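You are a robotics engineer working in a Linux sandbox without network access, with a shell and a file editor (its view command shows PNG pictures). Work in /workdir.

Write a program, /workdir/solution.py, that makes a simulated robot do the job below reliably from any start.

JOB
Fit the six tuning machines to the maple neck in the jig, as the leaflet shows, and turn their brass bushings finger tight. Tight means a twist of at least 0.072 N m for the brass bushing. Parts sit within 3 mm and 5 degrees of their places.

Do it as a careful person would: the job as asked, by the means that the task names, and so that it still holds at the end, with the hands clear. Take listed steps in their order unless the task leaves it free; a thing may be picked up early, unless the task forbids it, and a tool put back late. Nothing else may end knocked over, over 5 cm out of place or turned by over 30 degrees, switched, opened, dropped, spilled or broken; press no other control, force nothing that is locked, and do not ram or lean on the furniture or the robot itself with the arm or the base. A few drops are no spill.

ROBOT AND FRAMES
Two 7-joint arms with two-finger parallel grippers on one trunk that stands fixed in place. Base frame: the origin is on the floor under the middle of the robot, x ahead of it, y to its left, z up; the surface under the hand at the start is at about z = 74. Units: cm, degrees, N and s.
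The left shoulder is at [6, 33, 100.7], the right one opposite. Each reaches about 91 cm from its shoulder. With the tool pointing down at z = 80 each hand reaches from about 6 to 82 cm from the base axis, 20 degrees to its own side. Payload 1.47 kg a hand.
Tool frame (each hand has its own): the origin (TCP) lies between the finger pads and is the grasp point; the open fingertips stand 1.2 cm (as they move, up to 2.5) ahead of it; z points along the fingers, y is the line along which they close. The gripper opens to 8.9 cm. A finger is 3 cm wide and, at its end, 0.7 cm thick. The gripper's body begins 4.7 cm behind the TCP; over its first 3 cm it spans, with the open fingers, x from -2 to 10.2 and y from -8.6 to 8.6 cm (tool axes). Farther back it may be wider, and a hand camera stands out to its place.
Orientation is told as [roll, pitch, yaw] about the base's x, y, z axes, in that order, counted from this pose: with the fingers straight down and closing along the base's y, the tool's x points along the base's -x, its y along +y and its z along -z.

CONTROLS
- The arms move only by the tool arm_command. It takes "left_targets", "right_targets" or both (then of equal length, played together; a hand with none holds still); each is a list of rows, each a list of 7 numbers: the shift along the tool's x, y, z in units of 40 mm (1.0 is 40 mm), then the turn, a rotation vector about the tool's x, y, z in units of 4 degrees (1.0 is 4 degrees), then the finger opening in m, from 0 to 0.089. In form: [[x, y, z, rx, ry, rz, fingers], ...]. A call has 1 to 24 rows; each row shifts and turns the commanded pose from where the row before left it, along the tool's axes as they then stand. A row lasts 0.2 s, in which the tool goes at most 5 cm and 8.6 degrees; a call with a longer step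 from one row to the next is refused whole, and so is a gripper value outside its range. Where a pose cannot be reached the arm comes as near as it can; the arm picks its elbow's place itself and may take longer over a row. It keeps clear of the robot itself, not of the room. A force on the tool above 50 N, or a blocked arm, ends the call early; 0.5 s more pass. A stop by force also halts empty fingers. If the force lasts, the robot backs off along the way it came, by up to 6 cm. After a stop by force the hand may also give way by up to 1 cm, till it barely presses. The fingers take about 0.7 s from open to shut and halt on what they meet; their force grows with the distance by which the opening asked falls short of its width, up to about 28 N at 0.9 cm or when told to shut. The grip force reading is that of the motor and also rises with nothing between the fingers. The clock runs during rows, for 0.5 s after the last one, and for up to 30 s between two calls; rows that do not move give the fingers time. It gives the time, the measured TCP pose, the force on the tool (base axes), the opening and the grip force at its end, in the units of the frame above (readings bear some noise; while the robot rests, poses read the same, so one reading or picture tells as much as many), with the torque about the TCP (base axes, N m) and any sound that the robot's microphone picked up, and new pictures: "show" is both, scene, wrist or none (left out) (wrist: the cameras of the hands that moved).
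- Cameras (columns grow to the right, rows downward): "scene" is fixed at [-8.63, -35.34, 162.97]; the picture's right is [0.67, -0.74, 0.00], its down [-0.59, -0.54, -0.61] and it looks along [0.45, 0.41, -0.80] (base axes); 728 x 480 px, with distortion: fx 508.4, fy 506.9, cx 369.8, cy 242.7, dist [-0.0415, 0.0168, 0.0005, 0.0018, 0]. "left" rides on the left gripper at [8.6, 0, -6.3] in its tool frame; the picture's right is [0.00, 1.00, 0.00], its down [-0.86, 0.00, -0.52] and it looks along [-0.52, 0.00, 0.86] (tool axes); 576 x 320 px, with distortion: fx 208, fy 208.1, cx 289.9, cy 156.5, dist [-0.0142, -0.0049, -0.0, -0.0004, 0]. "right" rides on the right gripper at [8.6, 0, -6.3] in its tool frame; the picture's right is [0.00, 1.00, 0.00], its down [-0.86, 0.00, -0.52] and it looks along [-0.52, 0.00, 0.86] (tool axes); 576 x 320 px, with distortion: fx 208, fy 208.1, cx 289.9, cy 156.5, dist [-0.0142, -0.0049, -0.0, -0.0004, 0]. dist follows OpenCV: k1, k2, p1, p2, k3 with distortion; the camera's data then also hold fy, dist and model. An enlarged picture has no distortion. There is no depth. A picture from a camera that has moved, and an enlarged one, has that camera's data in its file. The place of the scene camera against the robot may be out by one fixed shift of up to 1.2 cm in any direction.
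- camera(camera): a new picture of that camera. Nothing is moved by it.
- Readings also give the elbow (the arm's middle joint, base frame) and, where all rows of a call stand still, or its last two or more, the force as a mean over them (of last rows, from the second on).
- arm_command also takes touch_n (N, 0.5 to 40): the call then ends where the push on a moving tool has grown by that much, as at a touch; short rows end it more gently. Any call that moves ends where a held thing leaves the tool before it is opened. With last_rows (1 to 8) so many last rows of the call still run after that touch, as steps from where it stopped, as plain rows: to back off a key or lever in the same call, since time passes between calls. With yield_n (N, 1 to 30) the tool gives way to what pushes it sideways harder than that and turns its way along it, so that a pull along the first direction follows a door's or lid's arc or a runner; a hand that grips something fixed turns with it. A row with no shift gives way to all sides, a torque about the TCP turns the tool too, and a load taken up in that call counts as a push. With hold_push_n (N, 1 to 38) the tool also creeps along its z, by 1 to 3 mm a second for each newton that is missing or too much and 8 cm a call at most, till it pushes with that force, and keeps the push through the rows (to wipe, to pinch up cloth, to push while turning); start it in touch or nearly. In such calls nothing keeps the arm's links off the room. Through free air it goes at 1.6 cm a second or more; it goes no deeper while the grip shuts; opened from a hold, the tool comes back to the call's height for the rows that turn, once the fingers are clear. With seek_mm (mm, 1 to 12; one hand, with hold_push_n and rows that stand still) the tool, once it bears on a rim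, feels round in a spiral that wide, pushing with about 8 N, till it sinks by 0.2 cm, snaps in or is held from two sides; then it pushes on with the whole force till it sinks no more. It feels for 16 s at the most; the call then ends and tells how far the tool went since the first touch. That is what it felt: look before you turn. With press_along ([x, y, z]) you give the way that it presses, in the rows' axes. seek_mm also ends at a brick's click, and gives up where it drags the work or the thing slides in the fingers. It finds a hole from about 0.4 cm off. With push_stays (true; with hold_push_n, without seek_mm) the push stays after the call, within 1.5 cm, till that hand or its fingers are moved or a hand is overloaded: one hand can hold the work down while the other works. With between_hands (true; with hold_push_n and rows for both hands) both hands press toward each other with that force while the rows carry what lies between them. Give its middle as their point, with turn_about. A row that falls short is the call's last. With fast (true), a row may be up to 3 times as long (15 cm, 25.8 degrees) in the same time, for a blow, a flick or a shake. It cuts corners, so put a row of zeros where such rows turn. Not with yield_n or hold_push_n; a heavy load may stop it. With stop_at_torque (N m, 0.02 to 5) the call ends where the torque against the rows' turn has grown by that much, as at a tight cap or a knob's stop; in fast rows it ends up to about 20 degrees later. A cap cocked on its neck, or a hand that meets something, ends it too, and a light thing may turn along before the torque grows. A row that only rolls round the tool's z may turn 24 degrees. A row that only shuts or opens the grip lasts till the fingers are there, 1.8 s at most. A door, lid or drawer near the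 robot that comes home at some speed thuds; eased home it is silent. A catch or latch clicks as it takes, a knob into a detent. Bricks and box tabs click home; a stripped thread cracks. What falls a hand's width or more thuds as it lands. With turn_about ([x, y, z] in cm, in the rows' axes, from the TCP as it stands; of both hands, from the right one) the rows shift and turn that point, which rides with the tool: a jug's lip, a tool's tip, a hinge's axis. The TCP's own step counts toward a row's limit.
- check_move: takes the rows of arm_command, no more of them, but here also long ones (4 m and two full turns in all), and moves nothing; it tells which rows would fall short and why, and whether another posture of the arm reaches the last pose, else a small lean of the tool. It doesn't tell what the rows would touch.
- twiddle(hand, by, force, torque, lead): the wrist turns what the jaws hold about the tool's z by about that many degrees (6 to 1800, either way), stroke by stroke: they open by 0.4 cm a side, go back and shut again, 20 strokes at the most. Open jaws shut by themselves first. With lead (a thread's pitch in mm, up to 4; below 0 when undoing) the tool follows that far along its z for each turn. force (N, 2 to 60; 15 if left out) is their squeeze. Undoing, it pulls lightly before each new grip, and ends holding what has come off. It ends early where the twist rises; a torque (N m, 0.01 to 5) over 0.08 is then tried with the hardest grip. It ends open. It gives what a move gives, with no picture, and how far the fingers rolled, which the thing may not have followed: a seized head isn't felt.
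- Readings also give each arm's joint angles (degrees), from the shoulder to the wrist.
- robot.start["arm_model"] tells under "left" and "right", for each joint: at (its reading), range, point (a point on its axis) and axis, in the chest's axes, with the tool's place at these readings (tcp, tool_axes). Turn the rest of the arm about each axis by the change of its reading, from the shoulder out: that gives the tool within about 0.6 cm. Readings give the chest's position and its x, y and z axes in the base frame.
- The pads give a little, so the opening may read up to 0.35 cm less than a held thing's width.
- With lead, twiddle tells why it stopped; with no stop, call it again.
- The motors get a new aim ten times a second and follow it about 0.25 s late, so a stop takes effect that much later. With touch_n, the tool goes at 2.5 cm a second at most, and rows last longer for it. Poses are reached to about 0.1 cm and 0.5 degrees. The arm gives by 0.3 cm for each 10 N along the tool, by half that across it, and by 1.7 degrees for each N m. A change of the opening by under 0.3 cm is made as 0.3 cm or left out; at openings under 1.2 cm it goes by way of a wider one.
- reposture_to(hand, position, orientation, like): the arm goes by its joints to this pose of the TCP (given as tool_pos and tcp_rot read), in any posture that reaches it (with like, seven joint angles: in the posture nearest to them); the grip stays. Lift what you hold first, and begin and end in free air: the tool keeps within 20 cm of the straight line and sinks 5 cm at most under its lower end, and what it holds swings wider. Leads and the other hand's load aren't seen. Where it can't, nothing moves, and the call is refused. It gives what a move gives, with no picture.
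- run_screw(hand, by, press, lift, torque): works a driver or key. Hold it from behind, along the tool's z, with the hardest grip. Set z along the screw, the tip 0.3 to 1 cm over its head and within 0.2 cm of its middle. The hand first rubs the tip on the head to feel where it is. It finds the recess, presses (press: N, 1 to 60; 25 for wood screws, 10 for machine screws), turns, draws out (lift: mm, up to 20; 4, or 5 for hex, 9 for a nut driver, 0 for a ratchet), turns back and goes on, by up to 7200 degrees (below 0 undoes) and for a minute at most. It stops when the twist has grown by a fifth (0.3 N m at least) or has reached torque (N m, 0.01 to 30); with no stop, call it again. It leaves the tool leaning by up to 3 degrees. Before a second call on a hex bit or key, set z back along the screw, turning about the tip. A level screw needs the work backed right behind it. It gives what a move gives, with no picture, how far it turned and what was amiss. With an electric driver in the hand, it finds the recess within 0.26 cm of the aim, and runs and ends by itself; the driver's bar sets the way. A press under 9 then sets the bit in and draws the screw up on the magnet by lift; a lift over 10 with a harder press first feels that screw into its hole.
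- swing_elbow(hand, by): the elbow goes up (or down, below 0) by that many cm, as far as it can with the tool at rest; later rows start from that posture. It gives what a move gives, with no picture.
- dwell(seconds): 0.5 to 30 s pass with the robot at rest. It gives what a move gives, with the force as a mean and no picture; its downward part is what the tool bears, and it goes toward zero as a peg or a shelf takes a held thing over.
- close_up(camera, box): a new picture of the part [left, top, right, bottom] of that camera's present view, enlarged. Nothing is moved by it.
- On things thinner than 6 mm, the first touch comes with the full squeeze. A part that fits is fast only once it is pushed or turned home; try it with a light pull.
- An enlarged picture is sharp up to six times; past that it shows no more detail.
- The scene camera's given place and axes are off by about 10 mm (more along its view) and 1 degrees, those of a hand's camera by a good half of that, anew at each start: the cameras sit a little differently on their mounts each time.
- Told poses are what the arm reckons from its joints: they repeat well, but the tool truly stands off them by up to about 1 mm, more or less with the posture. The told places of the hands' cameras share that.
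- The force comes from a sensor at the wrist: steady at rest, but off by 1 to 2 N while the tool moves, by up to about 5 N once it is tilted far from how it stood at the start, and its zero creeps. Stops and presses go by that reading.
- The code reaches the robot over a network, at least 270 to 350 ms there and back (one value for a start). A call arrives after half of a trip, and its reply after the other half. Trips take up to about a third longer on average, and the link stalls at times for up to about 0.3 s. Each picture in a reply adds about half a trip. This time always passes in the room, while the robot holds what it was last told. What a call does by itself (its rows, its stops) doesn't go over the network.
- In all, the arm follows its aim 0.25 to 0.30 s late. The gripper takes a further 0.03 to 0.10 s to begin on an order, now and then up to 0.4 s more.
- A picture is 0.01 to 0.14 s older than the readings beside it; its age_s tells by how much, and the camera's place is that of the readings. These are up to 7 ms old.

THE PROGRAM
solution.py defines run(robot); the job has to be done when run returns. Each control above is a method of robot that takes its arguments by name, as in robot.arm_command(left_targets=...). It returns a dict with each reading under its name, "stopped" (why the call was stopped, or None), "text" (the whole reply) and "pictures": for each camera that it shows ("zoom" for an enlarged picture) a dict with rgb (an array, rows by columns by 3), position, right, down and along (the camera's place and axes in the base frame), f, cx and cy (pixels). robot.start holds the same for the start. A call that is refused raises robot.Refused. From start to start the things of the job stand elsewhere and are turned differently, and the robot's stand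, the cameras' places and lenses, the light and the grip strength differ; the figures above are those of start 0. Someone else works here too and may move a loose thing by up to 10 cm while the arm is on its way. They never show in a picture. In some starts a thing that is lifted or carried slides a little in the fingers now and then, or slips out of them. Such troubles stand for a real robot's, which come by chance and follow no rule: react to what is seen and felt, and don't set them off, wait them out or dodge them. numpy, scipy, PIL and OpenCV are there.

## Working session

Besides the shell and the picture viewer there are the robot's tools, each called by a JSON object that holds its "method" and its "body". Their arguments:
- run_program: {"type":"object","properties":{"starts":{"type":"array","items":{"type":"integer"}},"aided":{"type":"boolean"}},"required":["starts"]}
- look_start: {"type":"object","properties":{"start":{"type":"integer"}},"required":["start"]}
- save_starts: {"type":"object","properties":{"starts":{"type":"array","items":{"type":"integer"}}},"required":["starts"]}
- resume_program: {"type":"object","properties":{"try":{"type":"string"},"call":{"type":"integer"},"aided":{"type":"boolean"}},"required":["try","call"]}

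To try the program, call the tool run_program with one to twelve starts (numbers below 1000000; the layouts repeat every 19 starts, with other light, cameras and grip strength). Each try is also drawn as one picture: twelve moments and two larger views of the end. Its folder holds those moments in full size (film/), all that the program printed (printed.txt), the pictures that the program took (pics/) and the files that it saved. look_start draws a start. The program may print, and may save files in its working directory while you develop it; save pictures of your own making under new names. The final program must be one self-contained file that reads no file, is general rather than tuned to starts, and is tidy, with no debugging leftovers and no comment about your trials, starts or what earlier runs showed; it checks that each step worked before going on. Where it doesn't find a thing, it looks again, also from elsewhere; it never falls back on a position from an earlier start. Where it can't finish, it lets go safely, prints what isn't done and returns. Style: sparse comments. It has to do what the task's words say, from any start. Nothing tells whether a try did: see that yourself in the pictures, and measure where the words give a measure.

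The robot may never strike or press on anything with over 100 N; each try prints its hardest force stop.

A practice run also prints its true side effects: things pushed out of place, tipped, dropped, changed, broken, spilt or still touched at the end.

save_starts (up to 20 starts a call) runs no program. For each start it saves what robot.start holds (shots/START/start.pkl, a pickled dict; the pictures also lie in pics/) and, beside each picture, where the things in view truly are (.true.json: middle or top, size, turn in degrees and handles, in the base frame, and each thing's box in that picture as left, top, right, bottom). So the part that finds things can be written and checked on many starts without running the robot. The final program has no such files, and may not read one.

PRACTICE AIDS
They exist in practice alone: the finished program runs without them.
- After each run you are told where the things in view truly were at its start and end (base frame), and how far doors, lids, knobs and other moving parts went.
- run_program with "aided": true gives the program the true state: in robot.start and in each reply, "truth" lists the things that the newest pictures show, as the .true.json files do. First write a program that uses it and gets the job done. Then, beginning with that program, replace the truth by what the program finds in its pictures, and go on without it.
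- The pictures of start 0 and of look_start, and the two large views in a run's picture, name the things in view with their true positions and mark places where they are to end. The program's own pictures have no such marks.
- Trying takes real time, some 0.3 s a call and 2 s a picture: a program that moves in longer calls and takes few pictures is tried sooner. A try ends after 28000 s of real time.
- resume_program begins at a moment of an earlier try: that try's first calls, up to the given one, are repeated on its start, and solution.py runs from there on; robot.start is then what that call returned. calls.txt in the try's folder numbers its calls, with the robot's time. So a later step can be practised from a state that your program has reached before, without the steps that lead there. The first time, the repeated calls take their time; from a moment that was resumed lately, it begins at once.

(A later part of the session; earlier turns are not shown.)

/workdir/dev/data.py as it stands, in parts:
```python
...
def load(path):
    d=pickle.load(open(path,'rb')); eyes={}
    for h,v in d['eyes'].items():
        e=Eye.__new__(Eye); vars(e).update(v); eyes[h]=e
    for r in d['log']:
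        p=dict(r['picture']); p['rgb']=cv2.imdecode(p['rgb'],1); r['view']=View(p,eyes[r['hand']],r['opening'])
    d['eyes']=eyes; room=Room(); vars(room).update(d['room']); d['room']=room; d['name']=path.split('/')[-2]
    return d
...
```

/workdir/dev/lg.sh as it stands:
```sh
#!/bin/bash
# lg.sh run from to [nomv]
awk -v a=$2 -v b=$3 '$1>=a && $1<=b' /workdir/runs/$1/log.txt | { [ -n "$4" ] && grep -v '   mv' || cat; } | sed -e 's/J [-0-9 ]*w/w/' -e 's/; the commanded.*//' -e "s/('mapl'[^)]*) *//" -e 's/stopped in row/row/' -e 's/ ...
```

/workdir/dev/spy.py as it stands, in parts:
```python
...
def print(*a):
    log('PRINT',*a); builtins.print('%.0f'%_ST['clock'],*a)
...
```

```bash
cd /workdir; for s in 0 1 3 8; do grep -h 'CAL' runs/018_start$s/log.txt; awk '$1<130' runs/018_start$s/log.txt | grep 'force on the tool\|fit calibrate' | sed -e 's/J [-0-9 ]*w/w/' -e 's/\[".*//' | cut -c1-150; done; echo; dev/lg.sh 018_start0 366 385 | grep -v 'pic ' | cut -c1-150; echo;  dev/lg.sh 018_start8 208 235 | grep -v 'pic ' | cut -c1-150; echo; dev/lg.sh 018_start8 1074 1100 | grep -v 'pic ' | cut -c1-150
```

```text
 136 CAL left [-0.69  0.2   0.29 -0.27 -0.17 -0.29] [43.5   3.22 73.97] y-0.1 t0.0
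 136 CAL right [-0.3  -0.1   0.69  0.1   0.22  0.45] [43.51  3.14 74.17] y0.0 t0.0
  38   fit calibrate [3, 4, 5, 6, 7, 8] 0.53 [43.17  3.55 71.41] y1.3 t0.1 d [ 0.17 -0.65 -2.59] [ 0.  -0.1  1.3]
  38   fit calibrate [3, 4, 5, 6, 7, 8] 0.94 [43.5   3.22 73.97] y-0.1 t0.0 d [ 0.5  -0.98 -0.03] [-0.  -0.  -0.1]
  88   fit calibrate [10, 11, 12, 13, 14, 15] 0.95 [43.51  3.15 74.11] y-0.1 t0.0 d [ 0.02 -0.07  0.13] [-0. -0.  0.]
  94    mv r [43.57  3.17 79.53] [10.   0.1  0.1] u146 w 2.16 F [-0.2, -0.6, 0.9] M [0.08, -0.04, 0.01] miss [0.06 0.02 0.76] 
  96   fit calibrate [10, 11, 12, 13, 14, 15] 0.95 [43.51  3.14 74.17] y0.0 t0.1 d [ 0.   -0.01 -0.  ] [-0.   0.   0.1]
 187 CAL left [-0.08  0.36 -0.59  0.3  -0.23  0.4 ] [53.61 13.33 74.13] y0.1 t0.0
 187 CAL right [-0.55  0.18 -0.49 -0.46 -0.05  0.11] [53.47 13.17 74.16] y-0.1 t0.0
  39   fit calibrate [3, 4, 5, 6, 7, 8] 0.91 [53.62 13.33 74.07] y0.1 t0.0 d [ 0.42 -0.27  0.07] [-0.   0.   0.1]
  45    mv l [53.6  13.27 79.49] [-70.1   0.1   0.1] u133 w 2.15 F [0.1, 0.1, 0.1] M [-0.01, 0.03, 0.0] miss [-0.02 -0.06  0.76] 
  47   fit calibrate [3, 4, 5, 6, 7, 8] 0.91 [53.61 13.33 74.13] y0.1 t0.1 d [-0.  0. -0.] [-0.  0. -0.]
  85   fit calibrate [10, 11, 12, 13, 14, 15] 0.89 [53.47 13.19 74.03] y-0.0 t0.0 d [-0.15 -0.14 -0.1 ] [-0.   0.  -0.1]
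  99    mv r [53.48 13.14 79.52] [85.2  0.   0. ] u-139 w 2.15 F [0.0, 0.1, 0.8] M [-0.02, 0.01, -0.01] miss [ 0.01 -0.06  0.83] 
 100   fit calibrate [10, 11, 12, 13, 14, 15] 0.89 [53.47 13.17 74.16] y-0.1 t0.1 d [ 0.   -0.02 -0.  ] [-0. -0. -0.]
 194 CAL left [-0.67 -0.15  0.47  0.06 -0.17 -0.48] [63.63  3.19 74.16] y0.1 t0.0
 194 CAL right [ 0.23  0.26 -0.01 -0.27 -0.29 -0.64] [63.58  3.15 74.17] y-0.1 t0.0
  41   fit calibrate [3, 4, 5, 6, 7, 8] 0.96 [63.62  3.18 74.03] y0.0 t0.0 d [ 0.02 -0.62  0.03] [-0. -0.  0.]
  48    mv l [63.61  3.14 79.52] [-69.8  -0.1   0.1] u138 w 2.17 F [-0.4, 0.1, 0.6] M [-0.01, 0.0, 0.0] miss [-0.01 -0.04  0.83] 
  49   fit calibrate [3, 4, 5, 6, 7, 8] 0.92 [63.63  3.19 74.16] y0.1 t0.0 d [ 0.    0.02 -0.  ] [0. 0. 0.]
  92   fit calibrate [10, 11, 12, 13, 14, 15] 0.93 [63.57  3.23 73.87] y-0.1 t0.0 d [-0.06  0.03 -0.29] [ 0.  -0.  -0.2]
  98    mv r [63.57  3.24 79.53] [85.  0.  0.] u-127 w 2.17 F [0.1, -0.1, 0.7] M [0.01, 0.03, -0.01] miss [0.   0.01 1.  ] 
  99   fit calibrate [10, 11, 12, 13, 14, 15] 0.84 [63.58  3.15 74.17] y-0.1 t0.1 d [ 0.01 -0.08 -0.  ] [ 0.  -0.1  0.1]
 137 CAL left [ 0.32 -0.26  0.24 -0.38 -0.22  0.19] [48.51 13.32 74.23] y-0.0 t0.0
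 137 CAL right [ 0.15 -0.3   0.06  0.3   0.26  0.21] [48.38 13.2  74.4 ] y0.1 t0.0
  30   fit calibrate [3, 4, 5, 6, 7, 8] 0.91 [48.51 13.31 74.05] y0.0 t0.0 d [0.11 0.31 0.05] [-0. -0.  0.]
  37    mv l [48.59 13.31 79.59] [-70.1   0.1  -0.2] u135 w 2.15 F [-0.1, 0.1, 0.2] M [-0.01, 0.0, 0.0] miss [ 0.08 -0.    0.88] 
  38   fit calibrate [3, 4, 5, 6, 7, 8] 0.87 [48.51 13.32 74.23] y-0.0 t0.1 d [ 0.    0.01 -0.  ] [-0.   0.  -0.1]
  93   fit calibrate [10, 11, 12, 13, 14, 15] 0.97 [48.38 13.2  74.4 ] y0.1 t0.0 d [-0.13 -0.12  0.17] [0.  0.  0.2]

 367 mv r [ 53.21 -32.81 81.74] [144.9 0. -0.1] u-35 w 0.55 F [-0.8, -0.8, -0.1] M [0.11, -0.1, 0.01] miss [-0.04 0.01 -0.05] 
 369 mv r [ 50.37 -23.27 86.2 ] [174.9 0. -0.2] u-17 w 0.0 F [-0.4, -0.5, 0.6] M [0.07, -0.08, 0.0] miss [ 8.95 -30.22 0.02] ['row 6 (right hand): the
 369 PRINT the tuning machine slipped out of the fingers; trying again
 370 mv r [ 50.37 -23.28 86.19] [174.8 0. -0.2] u-17 w 1.79 F [-0.1, -0.7, 0.7] M [0.1, -0.03, 0.0] miss [ 0. -0.01 -0.01] 
 370 STEP fit_tuner (3,) call 218 real 404
 374 mv r [ 49.82 -23.15 85.96] [63.8 0. -0.2] u-129 w 1.79 F [-0.5, -0.6, 0.8] M [0.08, -0.08, 0.0] miss [0.02 0.03 0.05] 
 377 mv r [ 51.67 -23.02 85.95] [144.2 0. 0. ] u-48 w 1.79 F [-0.8, -0.7, 0.7] M [0.1, -0.12, 0.0] miss [-0.03 0.04 0.04] 
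 377 identify tuning machine [61, 62] 0.00 None 
 377 PRINT a tuning machine is not where it was; trying again
 377 STEP fit_tuner (3,) call 222 real 412
 381 mv r [ 50.39 -27.62 91.45] [89.7 0.1 0. ] u-97 w 1.79 F [0.0, -0.5, 0.8] M [0.08, -0.02, 0.0] miss [-0.04 -0.05 0.07] 
 383 mv r [ 51.84 -29.78 85.83] [55.2 0.1 0.5] u-129 w 1.79 F [-0.8, -0.5, 0.6] M [0.07, -0.11, 0.01] miss [ 0.01 0.03 -0.07] 

 208 mv r [50.06 -3.56 81.27] [-11.2 0.2 -0. ] u135 w 1.81 F [-0.3, -0.1, 0.6] M [0.01, -0.04, 0.01] miss [-0.03 -0.01 -0.06] 
 210 mv r [50.08 -3.55 79.11] [-11.8 0.2 0. ] u135 w 1.81 F [-0.1, 0.1, 0.6] M [-0.01, -0.02, 0.01] miss [-0.01 -0. 0.08] 
 211 mv r [50.07 -3.55 79.01] [-11.8 0.2 0. ] u135 w 1.81 F [-0.4, -0.2, 0.5] M [0.03, -0.05, 0.0] miss [-0.02 -0. -0.02] 
 212 mv r [50.06 -3.54 79. ] [-11.8 -0.2 -0.3] u134 w 0.55 F [-0.4, -0.3, 0.3] M [0.05, -0.06, 0.01] miss [-0.02 0.01 -0.02] 
 214 mv r [50.04 -3.54 82.04] [-11.8 -0.2 -0.3] u134 w 0.55 F [0.0, 0.2, -0.1] M [-0.03, 0.01, 0.0] miss [-0.03 0. 0.03] 
 216 mv r [50.19 0.49 83.1 ] [-75.1 -0.1 -0.1] u68 w 0.0 F [0.2, -0.2, 0.4] M [0.01, 0.03, 0.0] miss [-0.17 -8.13 -2.11] ['row 9 (right hand): the hel
 216 PRINT the tuning machine slipped out of the fingers; trying again
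 218 mv r [50.19 0.51 83.13] [-75.1 0. 0. ] u68 w 1.81 F [0.0, 0.2, 0.5] M [-0.03, 0.0, 0.0] miss [0. 0.02 0.03] 
 219 mv r [50.19 0.51 83.13] [-75.1 0. 0. ] u68 w 2.29 F [-0.1, 0.1, 0.5] M [-0.02, -0.01, 0.0] miss [0. 0.01 0.02] 
 221 mv r [50.15 0.49 85.52] [-75.1 0. 0. ] u68 w 2.29 F [-0.1, 0.1, 0.3] M [-0.01, -0.02, 0.0] miss [-0.04 -0.02 0.02] 
 221 STEP fit_tuner (1,) call 110 real 238
 223 mv r [48.06 0.29 85.69] [-12. 0.1 -0.3] u130 w 2.29 F [0.1, -0.4, 0.1] M [0.06, 0.02, 0.01] miss [ 0.07 0.03 -0.03] 
 227 mv r [48.56 1.22 85.66] [-92.4 0.1 0.1] u49 w 2.29 F [-0.3, -0.2, 0.2] M [0.02, -0.04, 0.0] miss [-0.11 0.02 -0.06] 
 227 identify tuning machine [39, 40] 0.46 [51.87 -0.07 74.9 ] y118.0 t4.4 foot 74.81
 227 PRINT a tuning machine is not where it was; trying again
 227 STEP fit_tuner (1,) call 114 real 246
 235 mv r [49.17 -4.66 90.97] [89.8 -0.1 0.1] u-123 w 2.29 F [0.0, 0.5, 0.3] M [-0.07, 0.01, 0.01] miss [-0.01 -0.03 -0.03] 

1075 mv r [ 44.59 -13.91 79.56] [-103.2 -0.1 -0.2] u51 w 2.33 F [-0.2, 1.0, 0.6] M [-0.16, -0.03, 0.0] miss [-0.03 -0. -0.03] 
1077 mv r [ 44.66 -13.92 77.24] [-103.2 0. -0.2] u51 w 2.33 F [-0.2, 0.5, 0.5] M [-0.08, -0.02, 0.01] miss [ 0.04 -0.01 -0.05] 
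1078 mv r [ 44.65 -13.94 77.23] [-103.2 0. -0.2] u51 w 1.52 F [-0.3, 0.5, 0.5] M [-0.09, -0.04, 0.01] miss [ 0.01 -0.03 -0.04] 
1080 mv r [ 44.6 -13.94 80.27] [-103.2 0. -0.1] u51 w 1.52 F [0.0, 0.3, 0.3] M [-0.06, 0.03, -0.02] miss [-0.05 -0.01 0.02] 
1082 mv r [49. 6.61 84.98] [-87.3 -0.2 -0.1] u50 w 0.0 F [0.3, 0.5, 0.0] M [-0.07, 0.05, 0.0] miss [-1.49 -6.57 -0.05] ['row 8 (right hand): the held 
1082 PRINT the bushing slipped out of the fingers; trying again
1084 mv r [49.01 6.6 84.99] [-87.4 -0.1 0. ] u50 w 2.29 F [0.3, 0.4, 0.2] M [-0.06, 0.05, 0.0] miss [ 0.01 -0.01 0.01] 
1085 mv r [49.01 6.6 84.98] [-87.4 -0.1 0. ] u50 w 2.29 F [0.3, 0.4, 0.2] M [-0.06, 0.05, 0.0] miss [ 0. -0. -0.] 
1086 mv r [49.01 6.58 85.51] [-87.4 -0.1 0. ] u50 w 2.29 F [-0.4, 0.3, 0.3] M [-0.05, -0.06, -0.01] miss [ 0. -0.02 0.01] 
1086 STEP fit_bushing (1,) call 580 real 1447
1089 mv r [48.08 6.52 85.36] [-7.2 -0.2 -0.1] u129 w 2.29 F [-0.3, 0.9, 0.8] M [-0.13, -0.04, 0.01] miss [-0.03 0.03 -0.08] 
1089 truth ('bras', [50.6, 17.0, 78.9], -14.0, 0) ('bras', [50.6, 13.2, 78.9], 41.0, 0)
1093 mv r [48.76 7.44 85.34] [-87.4 0.1 -0.3] u49 w 2.29 F [-0.2, 0.5, 0.5] M [-0.07, -0.04, 0.0] miss [ 0.06 -0.04 -0.1 ] 
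1093 truth ('bras', [50.6, 17.0, 78.9], -14.0, 0) ('bras', [50.6, 13.2, 78.9], 41.0, 0)
1093 identify bushing [122, 123] 0.11 [49.08 7.47 75.45] y-29.1 t108.1 foot 74.33
1093 PRINT a bushing is not where it was; trying again
1093 STEP fit_bushing (1,) call 584 real 1465
```

```bash
cd /workdir; awk '($1>=330 && $1<=345) || ($1>=380 && $1<=390)' runs/018_start1/log.txt | grep -v 'pic \|truth' | cut -c1-170; echo; awk '$1>=500 && $1<=594' runs/018_start1/log.txt | grep -v 'pic \|truth' | sed -e 's/F \[.*miss/miss/' | cut -c1-230
```

```text
 330    mv r [51.41 16.96 81.21] [-90.3  -0.2   0.3] u42 J 34 53 22 67 -20 64 -32 w 1.8 F [-0.1, -0.5, -0.1] M [0.06, -0.01, 0.01] miss [ 0.    0.   -0.01] 
 331    mv r [51.37 16.94 84.72] [-90.2  -0.5   0.6] u41 J 35 51 23 65 -20 68 -33 w 1.8 F [0.7, -0.1, -0.4] M [0.0, 0.1, -0.01] miss [-0.04 -0.02  0.01] 
 331   fit sight_jig [58] 0.98 [53.52 13.17 74.16] y-0.2 t0.0 d [ 0.05  0.   -0.  ] [ 0.  -0.  -0.1]
 331   fit seated [58] 0.94 [51.41 17.   76.55] y90.0 t0.7 d [-0.01  0.01  0.  ] [0.4 0.5 0.2]
 331 STEP fit_tuner (4,) call 178 real 358
 335    mv r [65.37  2.38 90.85] [-25.3 -12.1   0. ] u113 J 18 47 28 65 -33 69 -107 w 1.8 F [0.4, 0.0, 0.1] M [-0.04, 0.04, -0.01] miss [-0.08  0.11  0.11] 
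 341    mv r [62.49 -2.59 90.72] [-105.7   23.8    0.1] u69 J 3 28 25 98 11 41 -58 w 1.8 F [0.0, 0.0, 0.2] M [-0.02, -0.03, -0.02] miss [ 0.01 -0.02 -0.07] 
 343    mv r [73.43 -4.95 84.37] [-105.7   23.9    0.1] u74 J 5 53 21 68 5 49 -61 w 1.8 F [0.2, -0.2, 0.2] M [0.02, 0.0, -0.01] miss [-0.05  0.06 -0.02] 
 343   identify tuning machine [59, 60] 0.84 [74.54 -3.23 74.16] y44.4 t2.1 foot 74.12
 343 PRINT no free way for the right arm; trying again
 380    mv r [74.35 -3.62 81.75] [ 60.5 -15.    0. ] u-132 J -135 -71 123 53 68 70 117 w 1.8 F [0.2, 0.5, 0.8] M [-0.08, 0.01, -0.01] miss [-0.01 -0.06  0.02] 
 380   fit pick [63] 0.97 [74.58 -3.09 74.16] y45.8 t0.0 d [-0.    0.09  0.  ] [-0.   0.   0.2]
 382    mv r [74.35 -3.55 81.01] [ 61. -15.   0.] u-131 J -135 -72 123 53 68 70 117 w 1.8 F [0.3, 0.2, -0.1] M [-0.02, 0.01, 0.0] miss [-0.01 -0.08 -0.02] 
 384    mv r [74.4  -3.46 78.78] [ 60.9 -15.    0. ] u-131 J -136 -74 124 53 69 68 116 w 1.8 F [0.3, -0.2, -0.4] M [0.05, 0.01, 0.01] miss [0.04 0.01 0.05] 
 386    mv r [74.4  -3.49 78.74] [ 60.9 -15.    0. ] u-131 J -136 -74 124 53 69 68 116 w 0.55 F [0.2, -0.6, -0.1] M [0.06, 0.01, 0.01] miss [ 0.02 -0.02 -0.02] 
 387    mv r [74.38 -3.55 81.73] [ 60.9 -14.9   0. ] u-131 J -135 -71 123 52 68 71 117 w 0.55 F [0.3, 0.3, -0.3] M [-0.05, 0.02, -0.01] miss [-0.01 -0.07 -0.02] 
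 387 PRINT no free way for the right arm; trying again
 389    mv r [74.3  -3.57 85.51] [ 60.9 -14.9   0. ] u-131 J -136 -69 121 51 67 74 118 w 0.55 F [0.0, 0.1, -0.2] M [-0.03, -0.03, -0.01] miss [-0.08 -0.02  0.01] 

 502    mv r [ 27.09 -45.08 104.94] [-89.8   0.4   0. ] u121 J 58 -81 -37 136 -41 116 -60 w 8.0 miss [ 0.09 -0.08 -0.06] 
 505    mv l [39.22 18.93 89.35] [75.1 10.4  0. ] u-95 J 14 -16 3 146 15 50 -97 w 2.15 miss [ 0.09 -0.13  0.08] 
 510    mv l [37.12 62.77 89.33] [90.2  9.9  0.2] u-141 J -15 4 -33 125 10 60 -143 w 2.15 miss [-0.03 -0.16  0.06] 
 510   fit pick_neck [78, 79] 0.99 [39.7  19.   74.14] y3.0 t0.0 d [ 0.08  0.03 -0.01] [0.  0.  0.1]
 513    mv l [38.34 40.17 91.62] [90.   8.1 -0.1] u-113 J -3 -22 -13 147 3 57 -107 w 2.15 miss [0.02 0.12 0.06] 
 515    mv l [38.41 42.31 86.13] [93.   0.4 -0.1] u-104 J -6 -16 -11 153 -4 44 -100 w 6.4 miss [-0.07  0.05  0.09] 
 515   fit pick_neck [81] 1.00 [39.72 18.65 74.13] y2.9 t0.0 d [ 0.06 -0.34 -0.02] [-0.  -0.  -0.1]
 517    mv l [38.49 41.94 80.12] [92.9 -0.2  0.1] u-102 J -5 -6 -11 156 -3 30 -100 w 6.4 miss [-0.04  0.02  0.09] 
 520    mv l [38.56 41.94 76.98] [93.  -0.2  0. ] u-102 J -4 0 -11 156 0 23 -102 w 6.4 miss [ 0.03  0.02 -0.05] 
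 522    mv l [38.47 41.93 77.  ] [93.  -0.2  0. ] u-102 J -4 0 -11 156 0 24 -102 w 4.72 miss [-0.08  0.   -0.  ] 
 523    mv l [38.47 41.94 78.96] [93.  -0.1  0.1] u-102 J -4 -4 -11 156 -2 28 -101 w 4.72 miss [-0.04  0.01 -0.04] 
 526    mv l [53.55 36.5  85.7 ] [90.2 -0.3 -0.2] u-94 J 1 10 -5 125 1 46 -95 w 4.72 miss [-0.02 -0.15 -0.1 ] 
 532    mv r [52.72 14.4  90.37] [104.8  12.4   0. ] u-130 J 60 56 -26 46 10 87 118 w 8.0 miss [-0.1   0.02 -0.11] 
 532   fit sight_jig [83] 0.69 [53.44 13.19 74.16] y0.0 t0.0 d [-0.02  0.02 -0.  ] [-0.  -0.   0.1]
 532   fit sight_neck [83, 84] 0.82 [53.65 13.68 82.81] y0.2 t0.2 d [0.04 0.48 0.06] [0.1 0.3 0. ]
 534    mv l [53.49 36.15 85.15] [90.2 -0.3 -0.2] u-93 J 1 10 -5 125 1 44 -94 w 4.72 miss [-0.04 -0.01  0.  ] 
 534   fit sight_jig [85] 0.76 [53.44 13.19 74.16] y0.0 t0.0 d [-0.03  0.02 -0.  ] [-0.  -0.   0.1]
 534   fit sight_neck [85, 86] 0.85 [53.62 13.32 82.2 ] y0.1 t0.3 d [ 0.05 -0.01 -0.06] [-0.  0. -0.]
 538    mv l [53.48 36.19 83.62] [90.2  0.2 -0.5] u-94 J 1 12 -5 126 2 42 -95 w 4.72 miss [0.   0.02 0.02] 
 538   fit sight_jig [87] 0.69 [53.44 13.19 74.16] y0.0 t0.0 d [-0.03  0.02 -0.  ] [-0.  -0.   0.1]
 538   fit sight_neck [87, 88] 0.88 [53.61 13.3  80.84] y0.2 t0.4 d [-0.03 -0.03 -0.05] [-0.  0.  0.]
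 540    mv l [53.46 36.19 83.7 ] [90.2 -0.2 -0.2] u-93 J 1 12 -5 126 1 42 -94 w 4.72 miss [-0.05 -0.01  0.05] 
 542    mv l [53.46 36.21 83.68] [90.2 -0.2 -0.2] u-93 J 1 12 -5 126 1 42 -94 w 4.72 miss [-0.05  0.01  0.03] 
 543    mv l [53.57 36.24 83.61] [89.7 -0.4 -0.7] u-94 J 1 12 -5 126 1 42 -95 w 4.72 miss [ 0.06  0.04 -0.04] 
 547    mv l [53.59 36.21 80.61] [90.1 -0.2 -0.4] u-94 J 1 15 -5 127 2 37 -95 w 4.72 miss [0.08 0.01 0.46] ["stopped in row 18 (left hand): the force on the tool changed by as much as was asked; the commanded pose now lies on the 
 549    mv l [53.6  36.19 80.61] [90.  -0.2 -0.4] u-94 J 1 15 -5 127 2 37 -95 w 7.0 miss [ 0.01 -0.02  0.  ] 
 551    mv l [53.52 36.22 88.58] [90.  -0.1 -0.4] u-94 J 1 7 -5 123 1 50 -94 w 7.0 miss [-0.08  0.02 -0.03] 
 551   fit sight_jig [89] 0.73 [53.44 13.2  74.16] y-0.0 t0.0 d [-0.03  0.03 -0.  ] [-0. -0.  0.]
 551   fit lay_neck [89] 0.91 [53.51 13.19 77.76] y-0.1 t0.7 d [ 0.07 -0.01 -0.  ] [-0.   0.7 -0.1]
 551 STEP fit_bushing (0,) call 291 real 593
 557    mv r [ 27.2  -45.05 105.07] [-89.9  -0.1  -0.1] u120 J 57 -80 -37 136 -41 115 -61 w 8.0 miss [ 0.2  -0.05  0.07] 
 560    mv l [44.58 23.56 84.35] [37.4  0.1 -0.1] u-129 J 9 -2 5 142 0 40 -129 w 7.0 miss [ 0.06 -0.01 -0.04] 
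 563    mv l [45.97 23.05 84.4 ] [117.6   0.1   0.1] u-49 J 8 0 6 139 0 41 -49 w 7.0 miss [-0.01 -0.03  0.01] 
 563   identify bushing [90, 91] 0.91 [45.6  24.31 75.6 ] y135.9 t179.3 foot 74.09
 568    mv l [45.3  23.46 79.84] [69.5  0.1  0. ] u-97 J 8 6 5 142 -1 32 -96 w 2.33 miss [0.03 0.03 0.  ] 
 568   fit pick [92] 1.00 [45.61 24.31 75.63] y137.2 t180.0 d [ 0.01 -0.01 -0.  ] [0.  0.  1.3]
 570    mv l [45.34 23.45 79.16] [70.8  0.1 -0.1] u-96 J 8 7 5 142 -1 31 -95 w 2.33 miss [0.04 0.04 0.02] 
 572    mv l [45.35 23.42 76.85] [70.8  0.1 -0.1] u-96 J 8 10 5 143 -2 27 -94 w 2.33 miss [0.05 0.01 0.01] 
 573    mv l [45.34 23.43 76.85] [70.8  0.1 -0.1] u-96 J 8 10 5 143 -2 27 -94 w 1.55 miss [0.01 0.01 0.01] 
 574    mv l [45.31 23.4  79.85] [70.8  0.1 -0.1] u-96 J 8 6 6 142 -1 32 -95 w 1.55 miss [-0.02 -0.02  0.  ] 
 581    mv l [39.88  5.28 78.95] [-158.6   56.1   -0.7] u116 J 44 51 30 120 90 -79 -15 w 1.55 miss [ 0.08  0.06 -0.04] 
 584    mv l [39.79  5.19 76.81] [-157.9   56.     0.2] u116 J 45 54 29 120 88 -78 -12 w 1.55 miss [-0.01 -0.03  0.07] ["stopped in row 12 (left hand): the force on the tool changed by as much as was asked; the commanded pose now 
 586    mv l [39.78  5.19 76.81] [-157.9   56.     0.2] u116 J 45 54 29 120 88 -78 -12 w 2.33 miss [-0.01  0.    0.  ] 
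 587    mv l [39.75  5.23 80.87] [-158.    55.9    0.2] u116 J 44 47 31 122 92 -78 -16 w 2.33 miss [-0.03  0.04  0.06] 
 592    mv l [ 30.21  34.36 104.99] [119.1  14.6   0. ] u-88 J 98 -71 -41 130 138 -95 -176 w 2.33 miss [  3.21 -10.64  -0.01] ['left hand out of reach, approached as far as the arm can: row 19 (row 19: joint 6, 7 at its end (1 is 
 592 PRINT the left arm did not get where it was sent (it fell short); trying again
 592 STEP fit_bushing (0,) call 307 real 634
 593    mv l [ 30.22  34.41 105.04] [119.2  14.4  -0.1] u-87 J 98 -71 -41 130 137 -95 -175 w 2.33 miss [  3.22 -10.59   0.04] ['left hand out of reach, approached as far as the arm can: row 1 (row 1: joint 6, 7 at its end (1 is at
 593 PRINT the left arm did not get where it was sent (it fell short); trying again
 593 STEP fit_bushing (0,) call 308 real 635
 594    mv l [ 30.22  34.41 105.04] [119.2  14.4  -0.1] u-87 J 98 -71 -41 130 137 -95 -175 w 2.33 miss [  3.22 -10.59   0.04] ['left hand out of reach, approached as far as the arm can: row 1 (row 1: joint 6, 7 at its end (1 is at
 594 PRINT the left arm did not get where it was sent (it fell short); trying again
 594 STEP fit_bushing (0,) call 309 real 636
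```

```bash
cd /workdir; awk '($1>=344 && $1<=379) || ($1>=389 && $1<=440)' runs/018_start1/log.txt | grep -v 'pic \|truth\|fit ' | sed -e 's/F \[.*miss/miss/' | cut -c1-200; python3 - <<'E'
import pickle
d=pickle.load(open('/workdir/shots/0/start.pkl','rb'))
m=d['arm_model']['right']
for k,v in m.items(): print(k,v)
E
```

```text
 347    mv r [73.44 -4.94 84.42] [-105.7   23.9    0.1] u74 J 5 53 21 68 5 49 -61 w 2.27 miss [-0.02  0.04  0.04] 
 349    mv r [73.43 -4.96 85.41] [-105.7   23.9    0.1] u75 J 5 52 21 67 5 50 -61 w 2.27 miss [-0.01 -0.02 -0.09] 
 349 STEP fit_tuner (4,) call 185 real 376
 355    mv r [47.59 -2.99 90.64] [-25.3 -12.    0.2] u106 J 0 11 42 118 -24 50 -99 w 2.27 miss [-0.06 -0.15 -0.1 ] 
 357    mv r [65.55  2.42 90.71] [-25.6 -11.7  -0.1] u113 J 16 48 32 63 -36 71 -106 w 2.27 miss [-0.06 -0.03 -0.03] 
 364    mv r [62.47 -2.39 90.76] [-105.2   24.1    0.2] u70 J -2 29 30 98 6 40 -56 w 2.27 miss [-0.12  0.01  0.04] 
 366    mv r [73.62 -4.84 84.36] [-105.7   23.9   -0.1] u75 J 3 54 25 66 0 49 -59 w 2.27 miss [-0.03 -0.02 -0.03] 
 366   identify tuning machine [61, 62] 0.76 [74.62 -3.15 74.1 ] y45.7 t2.5 foot 74.05
 375    mv r [40.45 -4.93 86.3 ] [146.1   2.3   0.1] u-76 J -60 -25 97 130 30 50 52 w 1.8 miss [-0.02 -0.1  -0.07] 
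 389    mv r [74.3  -3.57 85.51] [ 60.9 -14.9   0. ] u-131 J -136 -69 121 51 67 74 118 w 0.55 miss [-0.08 -0.02  0.01] 
 394    mv r [46.75  4.36 87.47] [-119.4  -15.7    0.1] u14 J -103 -42 134 84 22 81 -32 w 0.55 miss [ 0.04  0.11 -0.03] 
 397    mv r [39.56  6.36 80.77] [-72.3 -15.8  -0.1] u46 J -91 -34 140 107 10 56 -61 w 0.55 miss [0.06 0.07 0.02] 
 400    mv r [39.56  6.38 78.77] [-72.1 -15.8   0.1] u47 J -91 -36 141 107 12 53 -62 w 0.55 miss [0.06 0.09 0.27] ["stopped in row 12 (right hand): the force on the tool changed by as much as was aske
 402    mv r [39.54  6.38 78.77] [-72.1 -15.8   0.1] u47 J -91 -36 141 107 12 53 -62 w 1.8 miss [-0.02  0.    0.  ] 
 403    mv r [39.55  6.34 82.73] [-72.1 -15.8   0.1] u47 J -89 -32 138 106 9 58 -61 w 1.8 miss [ 0.   -0.04 -0.04] 
 405    mv r [39.55  6.36 82.76] [-72.1 -15.8   0.1] u47 J -89 -32 138 106 9 58 -61 w 2.27 miss [-0.    0.    0.01] 
 406    mv r [39.51  6.33 85.44] [-72.1 -15.8   0.1] u47 J -88 -30 136 105 8 61 -61 w 2.27 miss [-0.04 -0.03 -0.06] 
 406 STEP fit_tuner (4,) call 206 real 435
 410    mv r [ 34.04 -21.79 102.08] [-112.1   -0.3    0. ] u46 J -105 48 142 137 -28 84 -17 w 2.27 miss [0.04 0.21 0.08] 
 414    mv r [ 34.04 -21.94 101.98] [-111.9    0.2    0. ] u47 J 22 -35 -1 140 0 76 -46 w 2.27 miss [ 0.04  0.06 -0.02] 
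 417    mv r [ 40.38 -21.31  84.72] [-33.4   0.1  -0.1] u128 J 36 -9 -18 148 -4 41 -124 w 2.27 miss [ 0.01 -0.02  0.04] 
 421    mv r [ 42.11 -21.5   84.73] [-113.3   -0.1   -0.1] u49 J 29 -6 -11 145 -2 41 -48 w 2.27 miss [-0.02  0.03  0.05] 
 421   identify tuning machine [64, 65] 0.97 [ 42.08 -21.59  74.21] y134.2 t0.2 foot 74.20
 424    mv r [ 42.13 -21.65  81.84] [-45.9   0.1   0.1] u117 J 31 -2 -14 147 -1 35 -116 w 1.8 miss [ 0.05 -0.05  0.05] 
 426    mv r [ 42.08 -21.65  81.14] [-45.6   0.    0.1] u117 J 31 -1 -14 147 0 33 -117 w 1.8 miss [-0.02 -0.05  0.05] 
 428    mv r [ 42.11 -21.63  78.76] [-45.6   0.1   0.1] u117 J 31 3 -13 148 2 29 -118 w 1.8 miss [ 0.01 -0.03 -0.03] 
 429    mv r [ 42.11 -21.62  78.78] [-45.6  -0.4   0. ] u116 J 31 3 -13 148 1 29 -117 w 0.55 miss [ 0.01 -0.01  0.  ] 
 431    mv r [ 42.06 -21.61  81.79] [-45.6  -0.4  -0.1] u116 J 31 -2 -13 147 -2 35 -116 w 0.55 miss [-0.05  0.01  0.01] 
 434    mv r [51.46 13.18 86.24] [-90.2  -0.1   0. ] u44 J 50 41 -7 76 5 64 -47 w 0.55 miss [0.09 0.03 0.06] 
 436    mv r [51.43 13.19 85.82] [-89.6  -0.9   0.4] u44 J 51 42 -7 76 4 63 -47 w 0.55 miss [0.08 0.01 0.04] 
 438    mv r [51.31 13.21 82.13] [-89.6  -0.9   0.4] u44 J 52 44 -8 78 6 59 -48 w 0.55 miss [-0.04  0.03  0.05] 
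 440    mv r [51.45 13.19 81.94] [-90.2  -1.1  -0.1] u44 J 52 45 -8 77 6 60 -48 w 0.55 miss [ 0.05 -0.01  0.  ] 
at [82.66, -27.96, -48.06, 117.05, -20.63, 82.93, -139.19]
range [[-175.0, 175.0], [-116.0, 118.0], [-175.0, 175.0], [-3.0, 181.0], [-175.0, 175.0], [-95.0, 178.0], [-175.0, 175.0]]
point [[6.0, -33.0, 0.0], [6.0, -33.0, 0.0], [4.25, -46.63, 25.88], [8.51, -44.05, 27.52], [36.7, -23.33, 30.52], [36.7, -23.33, 30.52], [42.47, -18.37, 20.83]]
axis [[0.0, 0.0, 1.0], [-0.9918, 0.1277, 0.0], [-0.0599, -0.4651, 0.8832], [-0.5789, 0.737, 0.3488], [0.7514, 0.6483, -0.1226], [-0.6533, 0.7571, -0.001], [0.0009, -0.0005, -1.0]]
slides [False, False, False, False, False, False, False]
tcp [42.48, -18.37, 5.85]
tool_axes [[-1.0, 0.0003, -0.0009], [0.0003, 1.0, -0.0005], [0.0009, -0.0005, -1.0]]
```

```bash
cd /workdir && ls && wc -l src/*.py dev/*.py && cat src/a_base.py src/b_shapes.py
```

```text
bak
dev
pics
runs
shots
solution.py
src
start0
   101 src/a_base.py
    71 src/b_shapes.py
   277 src/c_view.py
    31 src/d_jig.py
   123 src/e_room.py
   271 src/f_arm.py
    39 src/g_neck.py
   219 src/g_parts.py
   158 src/j_scout.py
   175 src/k_handle.py
   310 src/l_job.py
    50 dev/c1.py
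    26 dev/c2.py
    17 dev/data.py
    16 dev/e1.py
    43 dev/e2.py
    68 dev/e3.py
    25 dev/e4.py
    35 dev/e5.py
    20 dev/e6.py
    12 dev/e7.py
    10 dev/e8.py
     3 dev/ed.py
    27 dev/layouts.py
    86 dev/lib.py
    14 dev/m1.py
    59 dev/m2.py
    11 dev/m3.py
    70 dev/m4.py
    27 dev/m5.py
    23 dev/m6.py
    28 dev/mock.py
    15 dev/mont.py
  1775 dev/sol.py
    90 dev/spy.py
    14 dev/t1.py
    19 dev/t2.py
    12 dev/t3.py
    30 dev/t4.py
    28 dev/t5.py
    18 dev/t6.py
     7 dev/t7.py
    24 dev/t8.py
    36 dev/vis.py
  4513 total
"""Fit six tuning machines to a guitar neck in its jig and turn their bushings finger tight.

Lengths are in cm and angles in degrees. Poses are 4 x 4 matrices in the base frame.
"""
import collections
import contextlib
import itertools

import cv2
import numpy as np
from numpy.linalg import inv, norm
from scipy import ndimage
from scipy.spatial import ConvexHull
from scipy.spatial.transform import Rotation

TABLE = 74.0
UP = np.array([0.0, 0.0, 1.0])
FINGERS_DOWN = np.diag([-1.0, 1.0, -1.0, 1.0])


class Trouble(Exception):
    """A step did not work out."""


class Stuck(Exception):
    """The job cannot go on."""


# ---------------------------------------------------------------- poses

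def shift(x, y=0.0, z=0.0):
    T = np.eye(4)
    T[:3, 3] = x if np.ndim(x) else (x, y, z)
    return T


def turn(x, y=0.0, z=0.0):
    T = np.eye(4)
    T[:3, :3] = cv2.Rodrigues(np.radians(np.array(x if np.ndim(x) else (x, y, z), float)))[0]
    return T


def yawed(angle):
    return turn(0, 0, angle)


def nudge(six):
    return shift(six[:3]) @ turn(six[3:6])


def carry(T, points):
    return np.asarray(points, float) @ T[:3, :3].T + T[:3, 3]


def spot(T):
    return T[:3, 3].copy()


def attitude(T):
    return shift(-T[:3, 3]) @ T


def rotvec(T):
    return Rotation.from_matrix(T[:3, :3]).as_rotvec(degrees=True)


def unit(v):
    return v / np.maximum(norm(v, axis=-1, keepdims=True), 1e-9)


def bearing(v):
    return float(np.degrees(np.arctan2(v[1], v[0])))


def heading(angle):
    return np.array([np.cos(np.radians(angle)), np.sin(np.radians(angle)), 0.0])


def wrap(angle, period=360.0):
    return (angle + period / 2) % period - period / 2


def tilt(T):
    return float(np.degrees(np.arccos(np.clip(T[2, 2], -1, 1))))


def swing(a, b):
    """The shortest turn that takes direction a to direction b."""
    axis = np.cross(a, b)
    return turn(unit(axis) * np.degrees(np.arctan2(norm(axis), np.dot(a, b))))


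def grid(*axes):
    return np.array(list(itertools.product(*axes)), float)


def tool_pose(point, yaw, pitch=0.0):
    """A positive pitch raises the camera's side of the hand."""
    return shift(point) @ yawed(yaw) @ turn(0, pitch, 0) @ FINGERS_DOWN


# ---------------------------------------------------------------- shapes of the things

def at_height(outline, z):
    return np.c_[outline, np.full(len(outline), z)]


def ring(radius, z, n=20):
    angles = np.arange(n) * 2 * np.pi / n
    return at_height(radius * np.c_[np.cos(angles), np.sin(angles)], z)


def prism(outline, low, high):
    return np.vstack([at_height(outline[:, :2], low), at_height(outline[:, :2], high)])


def mirrored(half):
    half = np.array(half, float)
    return np.vstack([half, half[::-1] * (-1, 1)])


def rectangle(x0, x1, y0, y1):
    return np.array([[x0, y0], [x1, y0], [x1, y1], [x0, y1]], float)


# Jig: origin on the table under the middle of the pockets, x toward the leaflet, y toward the heel.
FLOOR, PLATE_TOP, BED = 2.4, 2.88, 3.6
PLATE = rectangle(-7.5, 7.5, -7.0, 6.8)
POSTS = [(side * 2.1, y) for side in (1, -1) for y in (3.8, 0.0, -3.8)]
POCKET = np.array([[-1.04, -1.045], [1.44, -1.045], [1.44, -0.848], [2.107, -0.848], [2.107, -1.697],
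                   [4.245, -1.697], [4.245, 0.893], [2.107, 0.893], [2.107, 0.044], [1.44, 0.044],
                   [1.44, 1.045], [-1.04, 1.045]])
POCKETS = [POCKET * np.sign(x) + (x, y) for x, y in POSTS]
SEATS = [shift(x, y, FLOOR) @ yawed(-90 * np.sign(x)) for x, y in POSTS]
JIG = [prism(PLATE, 0, PLATE_TOP), prism(rectangle(-4.6, 4.6, 6, 51), 0, 1.2),
       prism(rectangle(-4.3, 4.3, 43, 50), 0, BED), prism(rectangle(-3.8, 3.8, 46.1, 47.3), 0, 7.7)]

# Leaflet: origin under the middle of its lower edge, x toward its back.
SHEET = np.array([[0, -21, 0], [0, 21, 0], [13.4, 21, 26.5], [13.4, -21, 26.5]], float)
LEAFLET = [np.vstack([SHEET, at_height(rectangle(13.4, 19.3, -21, 21), 0), SHEET + (0.6, 0, 0)])]

# Tuning machine: origin under the post, y toward the key.
POST_TOP = 3.8
CASE = mirrored([[0.665, -0.91], [0.9, -0.675], [0.9, 1.055], [0.665, 1.29]])
KEY_OUTLINE = mirrored([[0.52, 2.29], [1.095, 2.87], [1.02, 3.72], [0.78, 3.97]]) + (0.39, 0)
KEY = np.vstack([prism(KEY_OUTLINE, 0.48, 0.74),
                 prism((KEY_OUTLINE - (0.39, 3.2)) * 0.88 + (0.39, 3.2), 0.33, 0.89)])
CHROME = [prism(CASE * 1.08, 0, 1.2),
          prism(ring(0.3, 0, 10), 1.2, POST_TOP),
          ring(0.22, 0, 8)[:, [0, 2, 1]].repeat(2, 0) + np.tile([[0.39, 1.3, 0.6], [0.39, 2.3, 0.6]], (8, 1))]

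# Bushing: origin in the end of the shank, z toward the hexagon, x toward one of its corners.
FLANGE_FOOT, FLANGE_TOP, BUSHING_TOP, FLATS, PITCH = 0.84, 1.0, 1.5, 1.2, 0.1
HEXAGON = ring(0.697, BUSHING_TOP, 6)
BRASS = [prism(ring(0.43, 0), 0, FLANGE_FOOT), prism(ring(0.777, 0, 28), FLANGE_FOOT, FLANGE_TOP),
         prism(HEXAGON, FLANGE_TOP, BUSHING_TOP)]

# Neck: origin under the middle of the holes, y toward the heel.
HEAD_TOP, BOARD_TOP, NECK_END, BALANCE = 1.4, 2.5, 49.8, 23.3
HEAD = mirrored([[1.4, -6.89], [3.6, -5.79], [3.3, 5.79], [2.27, 8.11]])
BOARD = mirrored([[2.15, 8.4], [2.7, NECK_END]])
HOLE = ring(0.537, HEAD_TOP, 10)
NECK = [prism(HEAD, 0, HEAD_TOP), prism(BOARD * (1.02, 1), 0, BOARD_TOP + 0.2)]

PEG_BOARD = 1.0

# The hand behind its fingers, as (low corner, high corner) in the tool frame.
HAND = np.array([[(-2.2, -5.3, -8), (2.2, 5.3, -4.7)], [(-4, -5.3, -16), (4, 5.3, -7.2)],
                 [(-6, -2.2, -12), (-2, 2.2, -7.4)], [(7.6, -2.4, -9.6), (10.8, 2.4, -5.6)],
                 [(8, -2.4, -9.6), (12.2, 2.4, -6.8)], [(3, -1.5, -13), (9, 1.5, -8)],
                 [(-4.6, -4.6, -30), (4.6, 4.6, -14)]], float)
```

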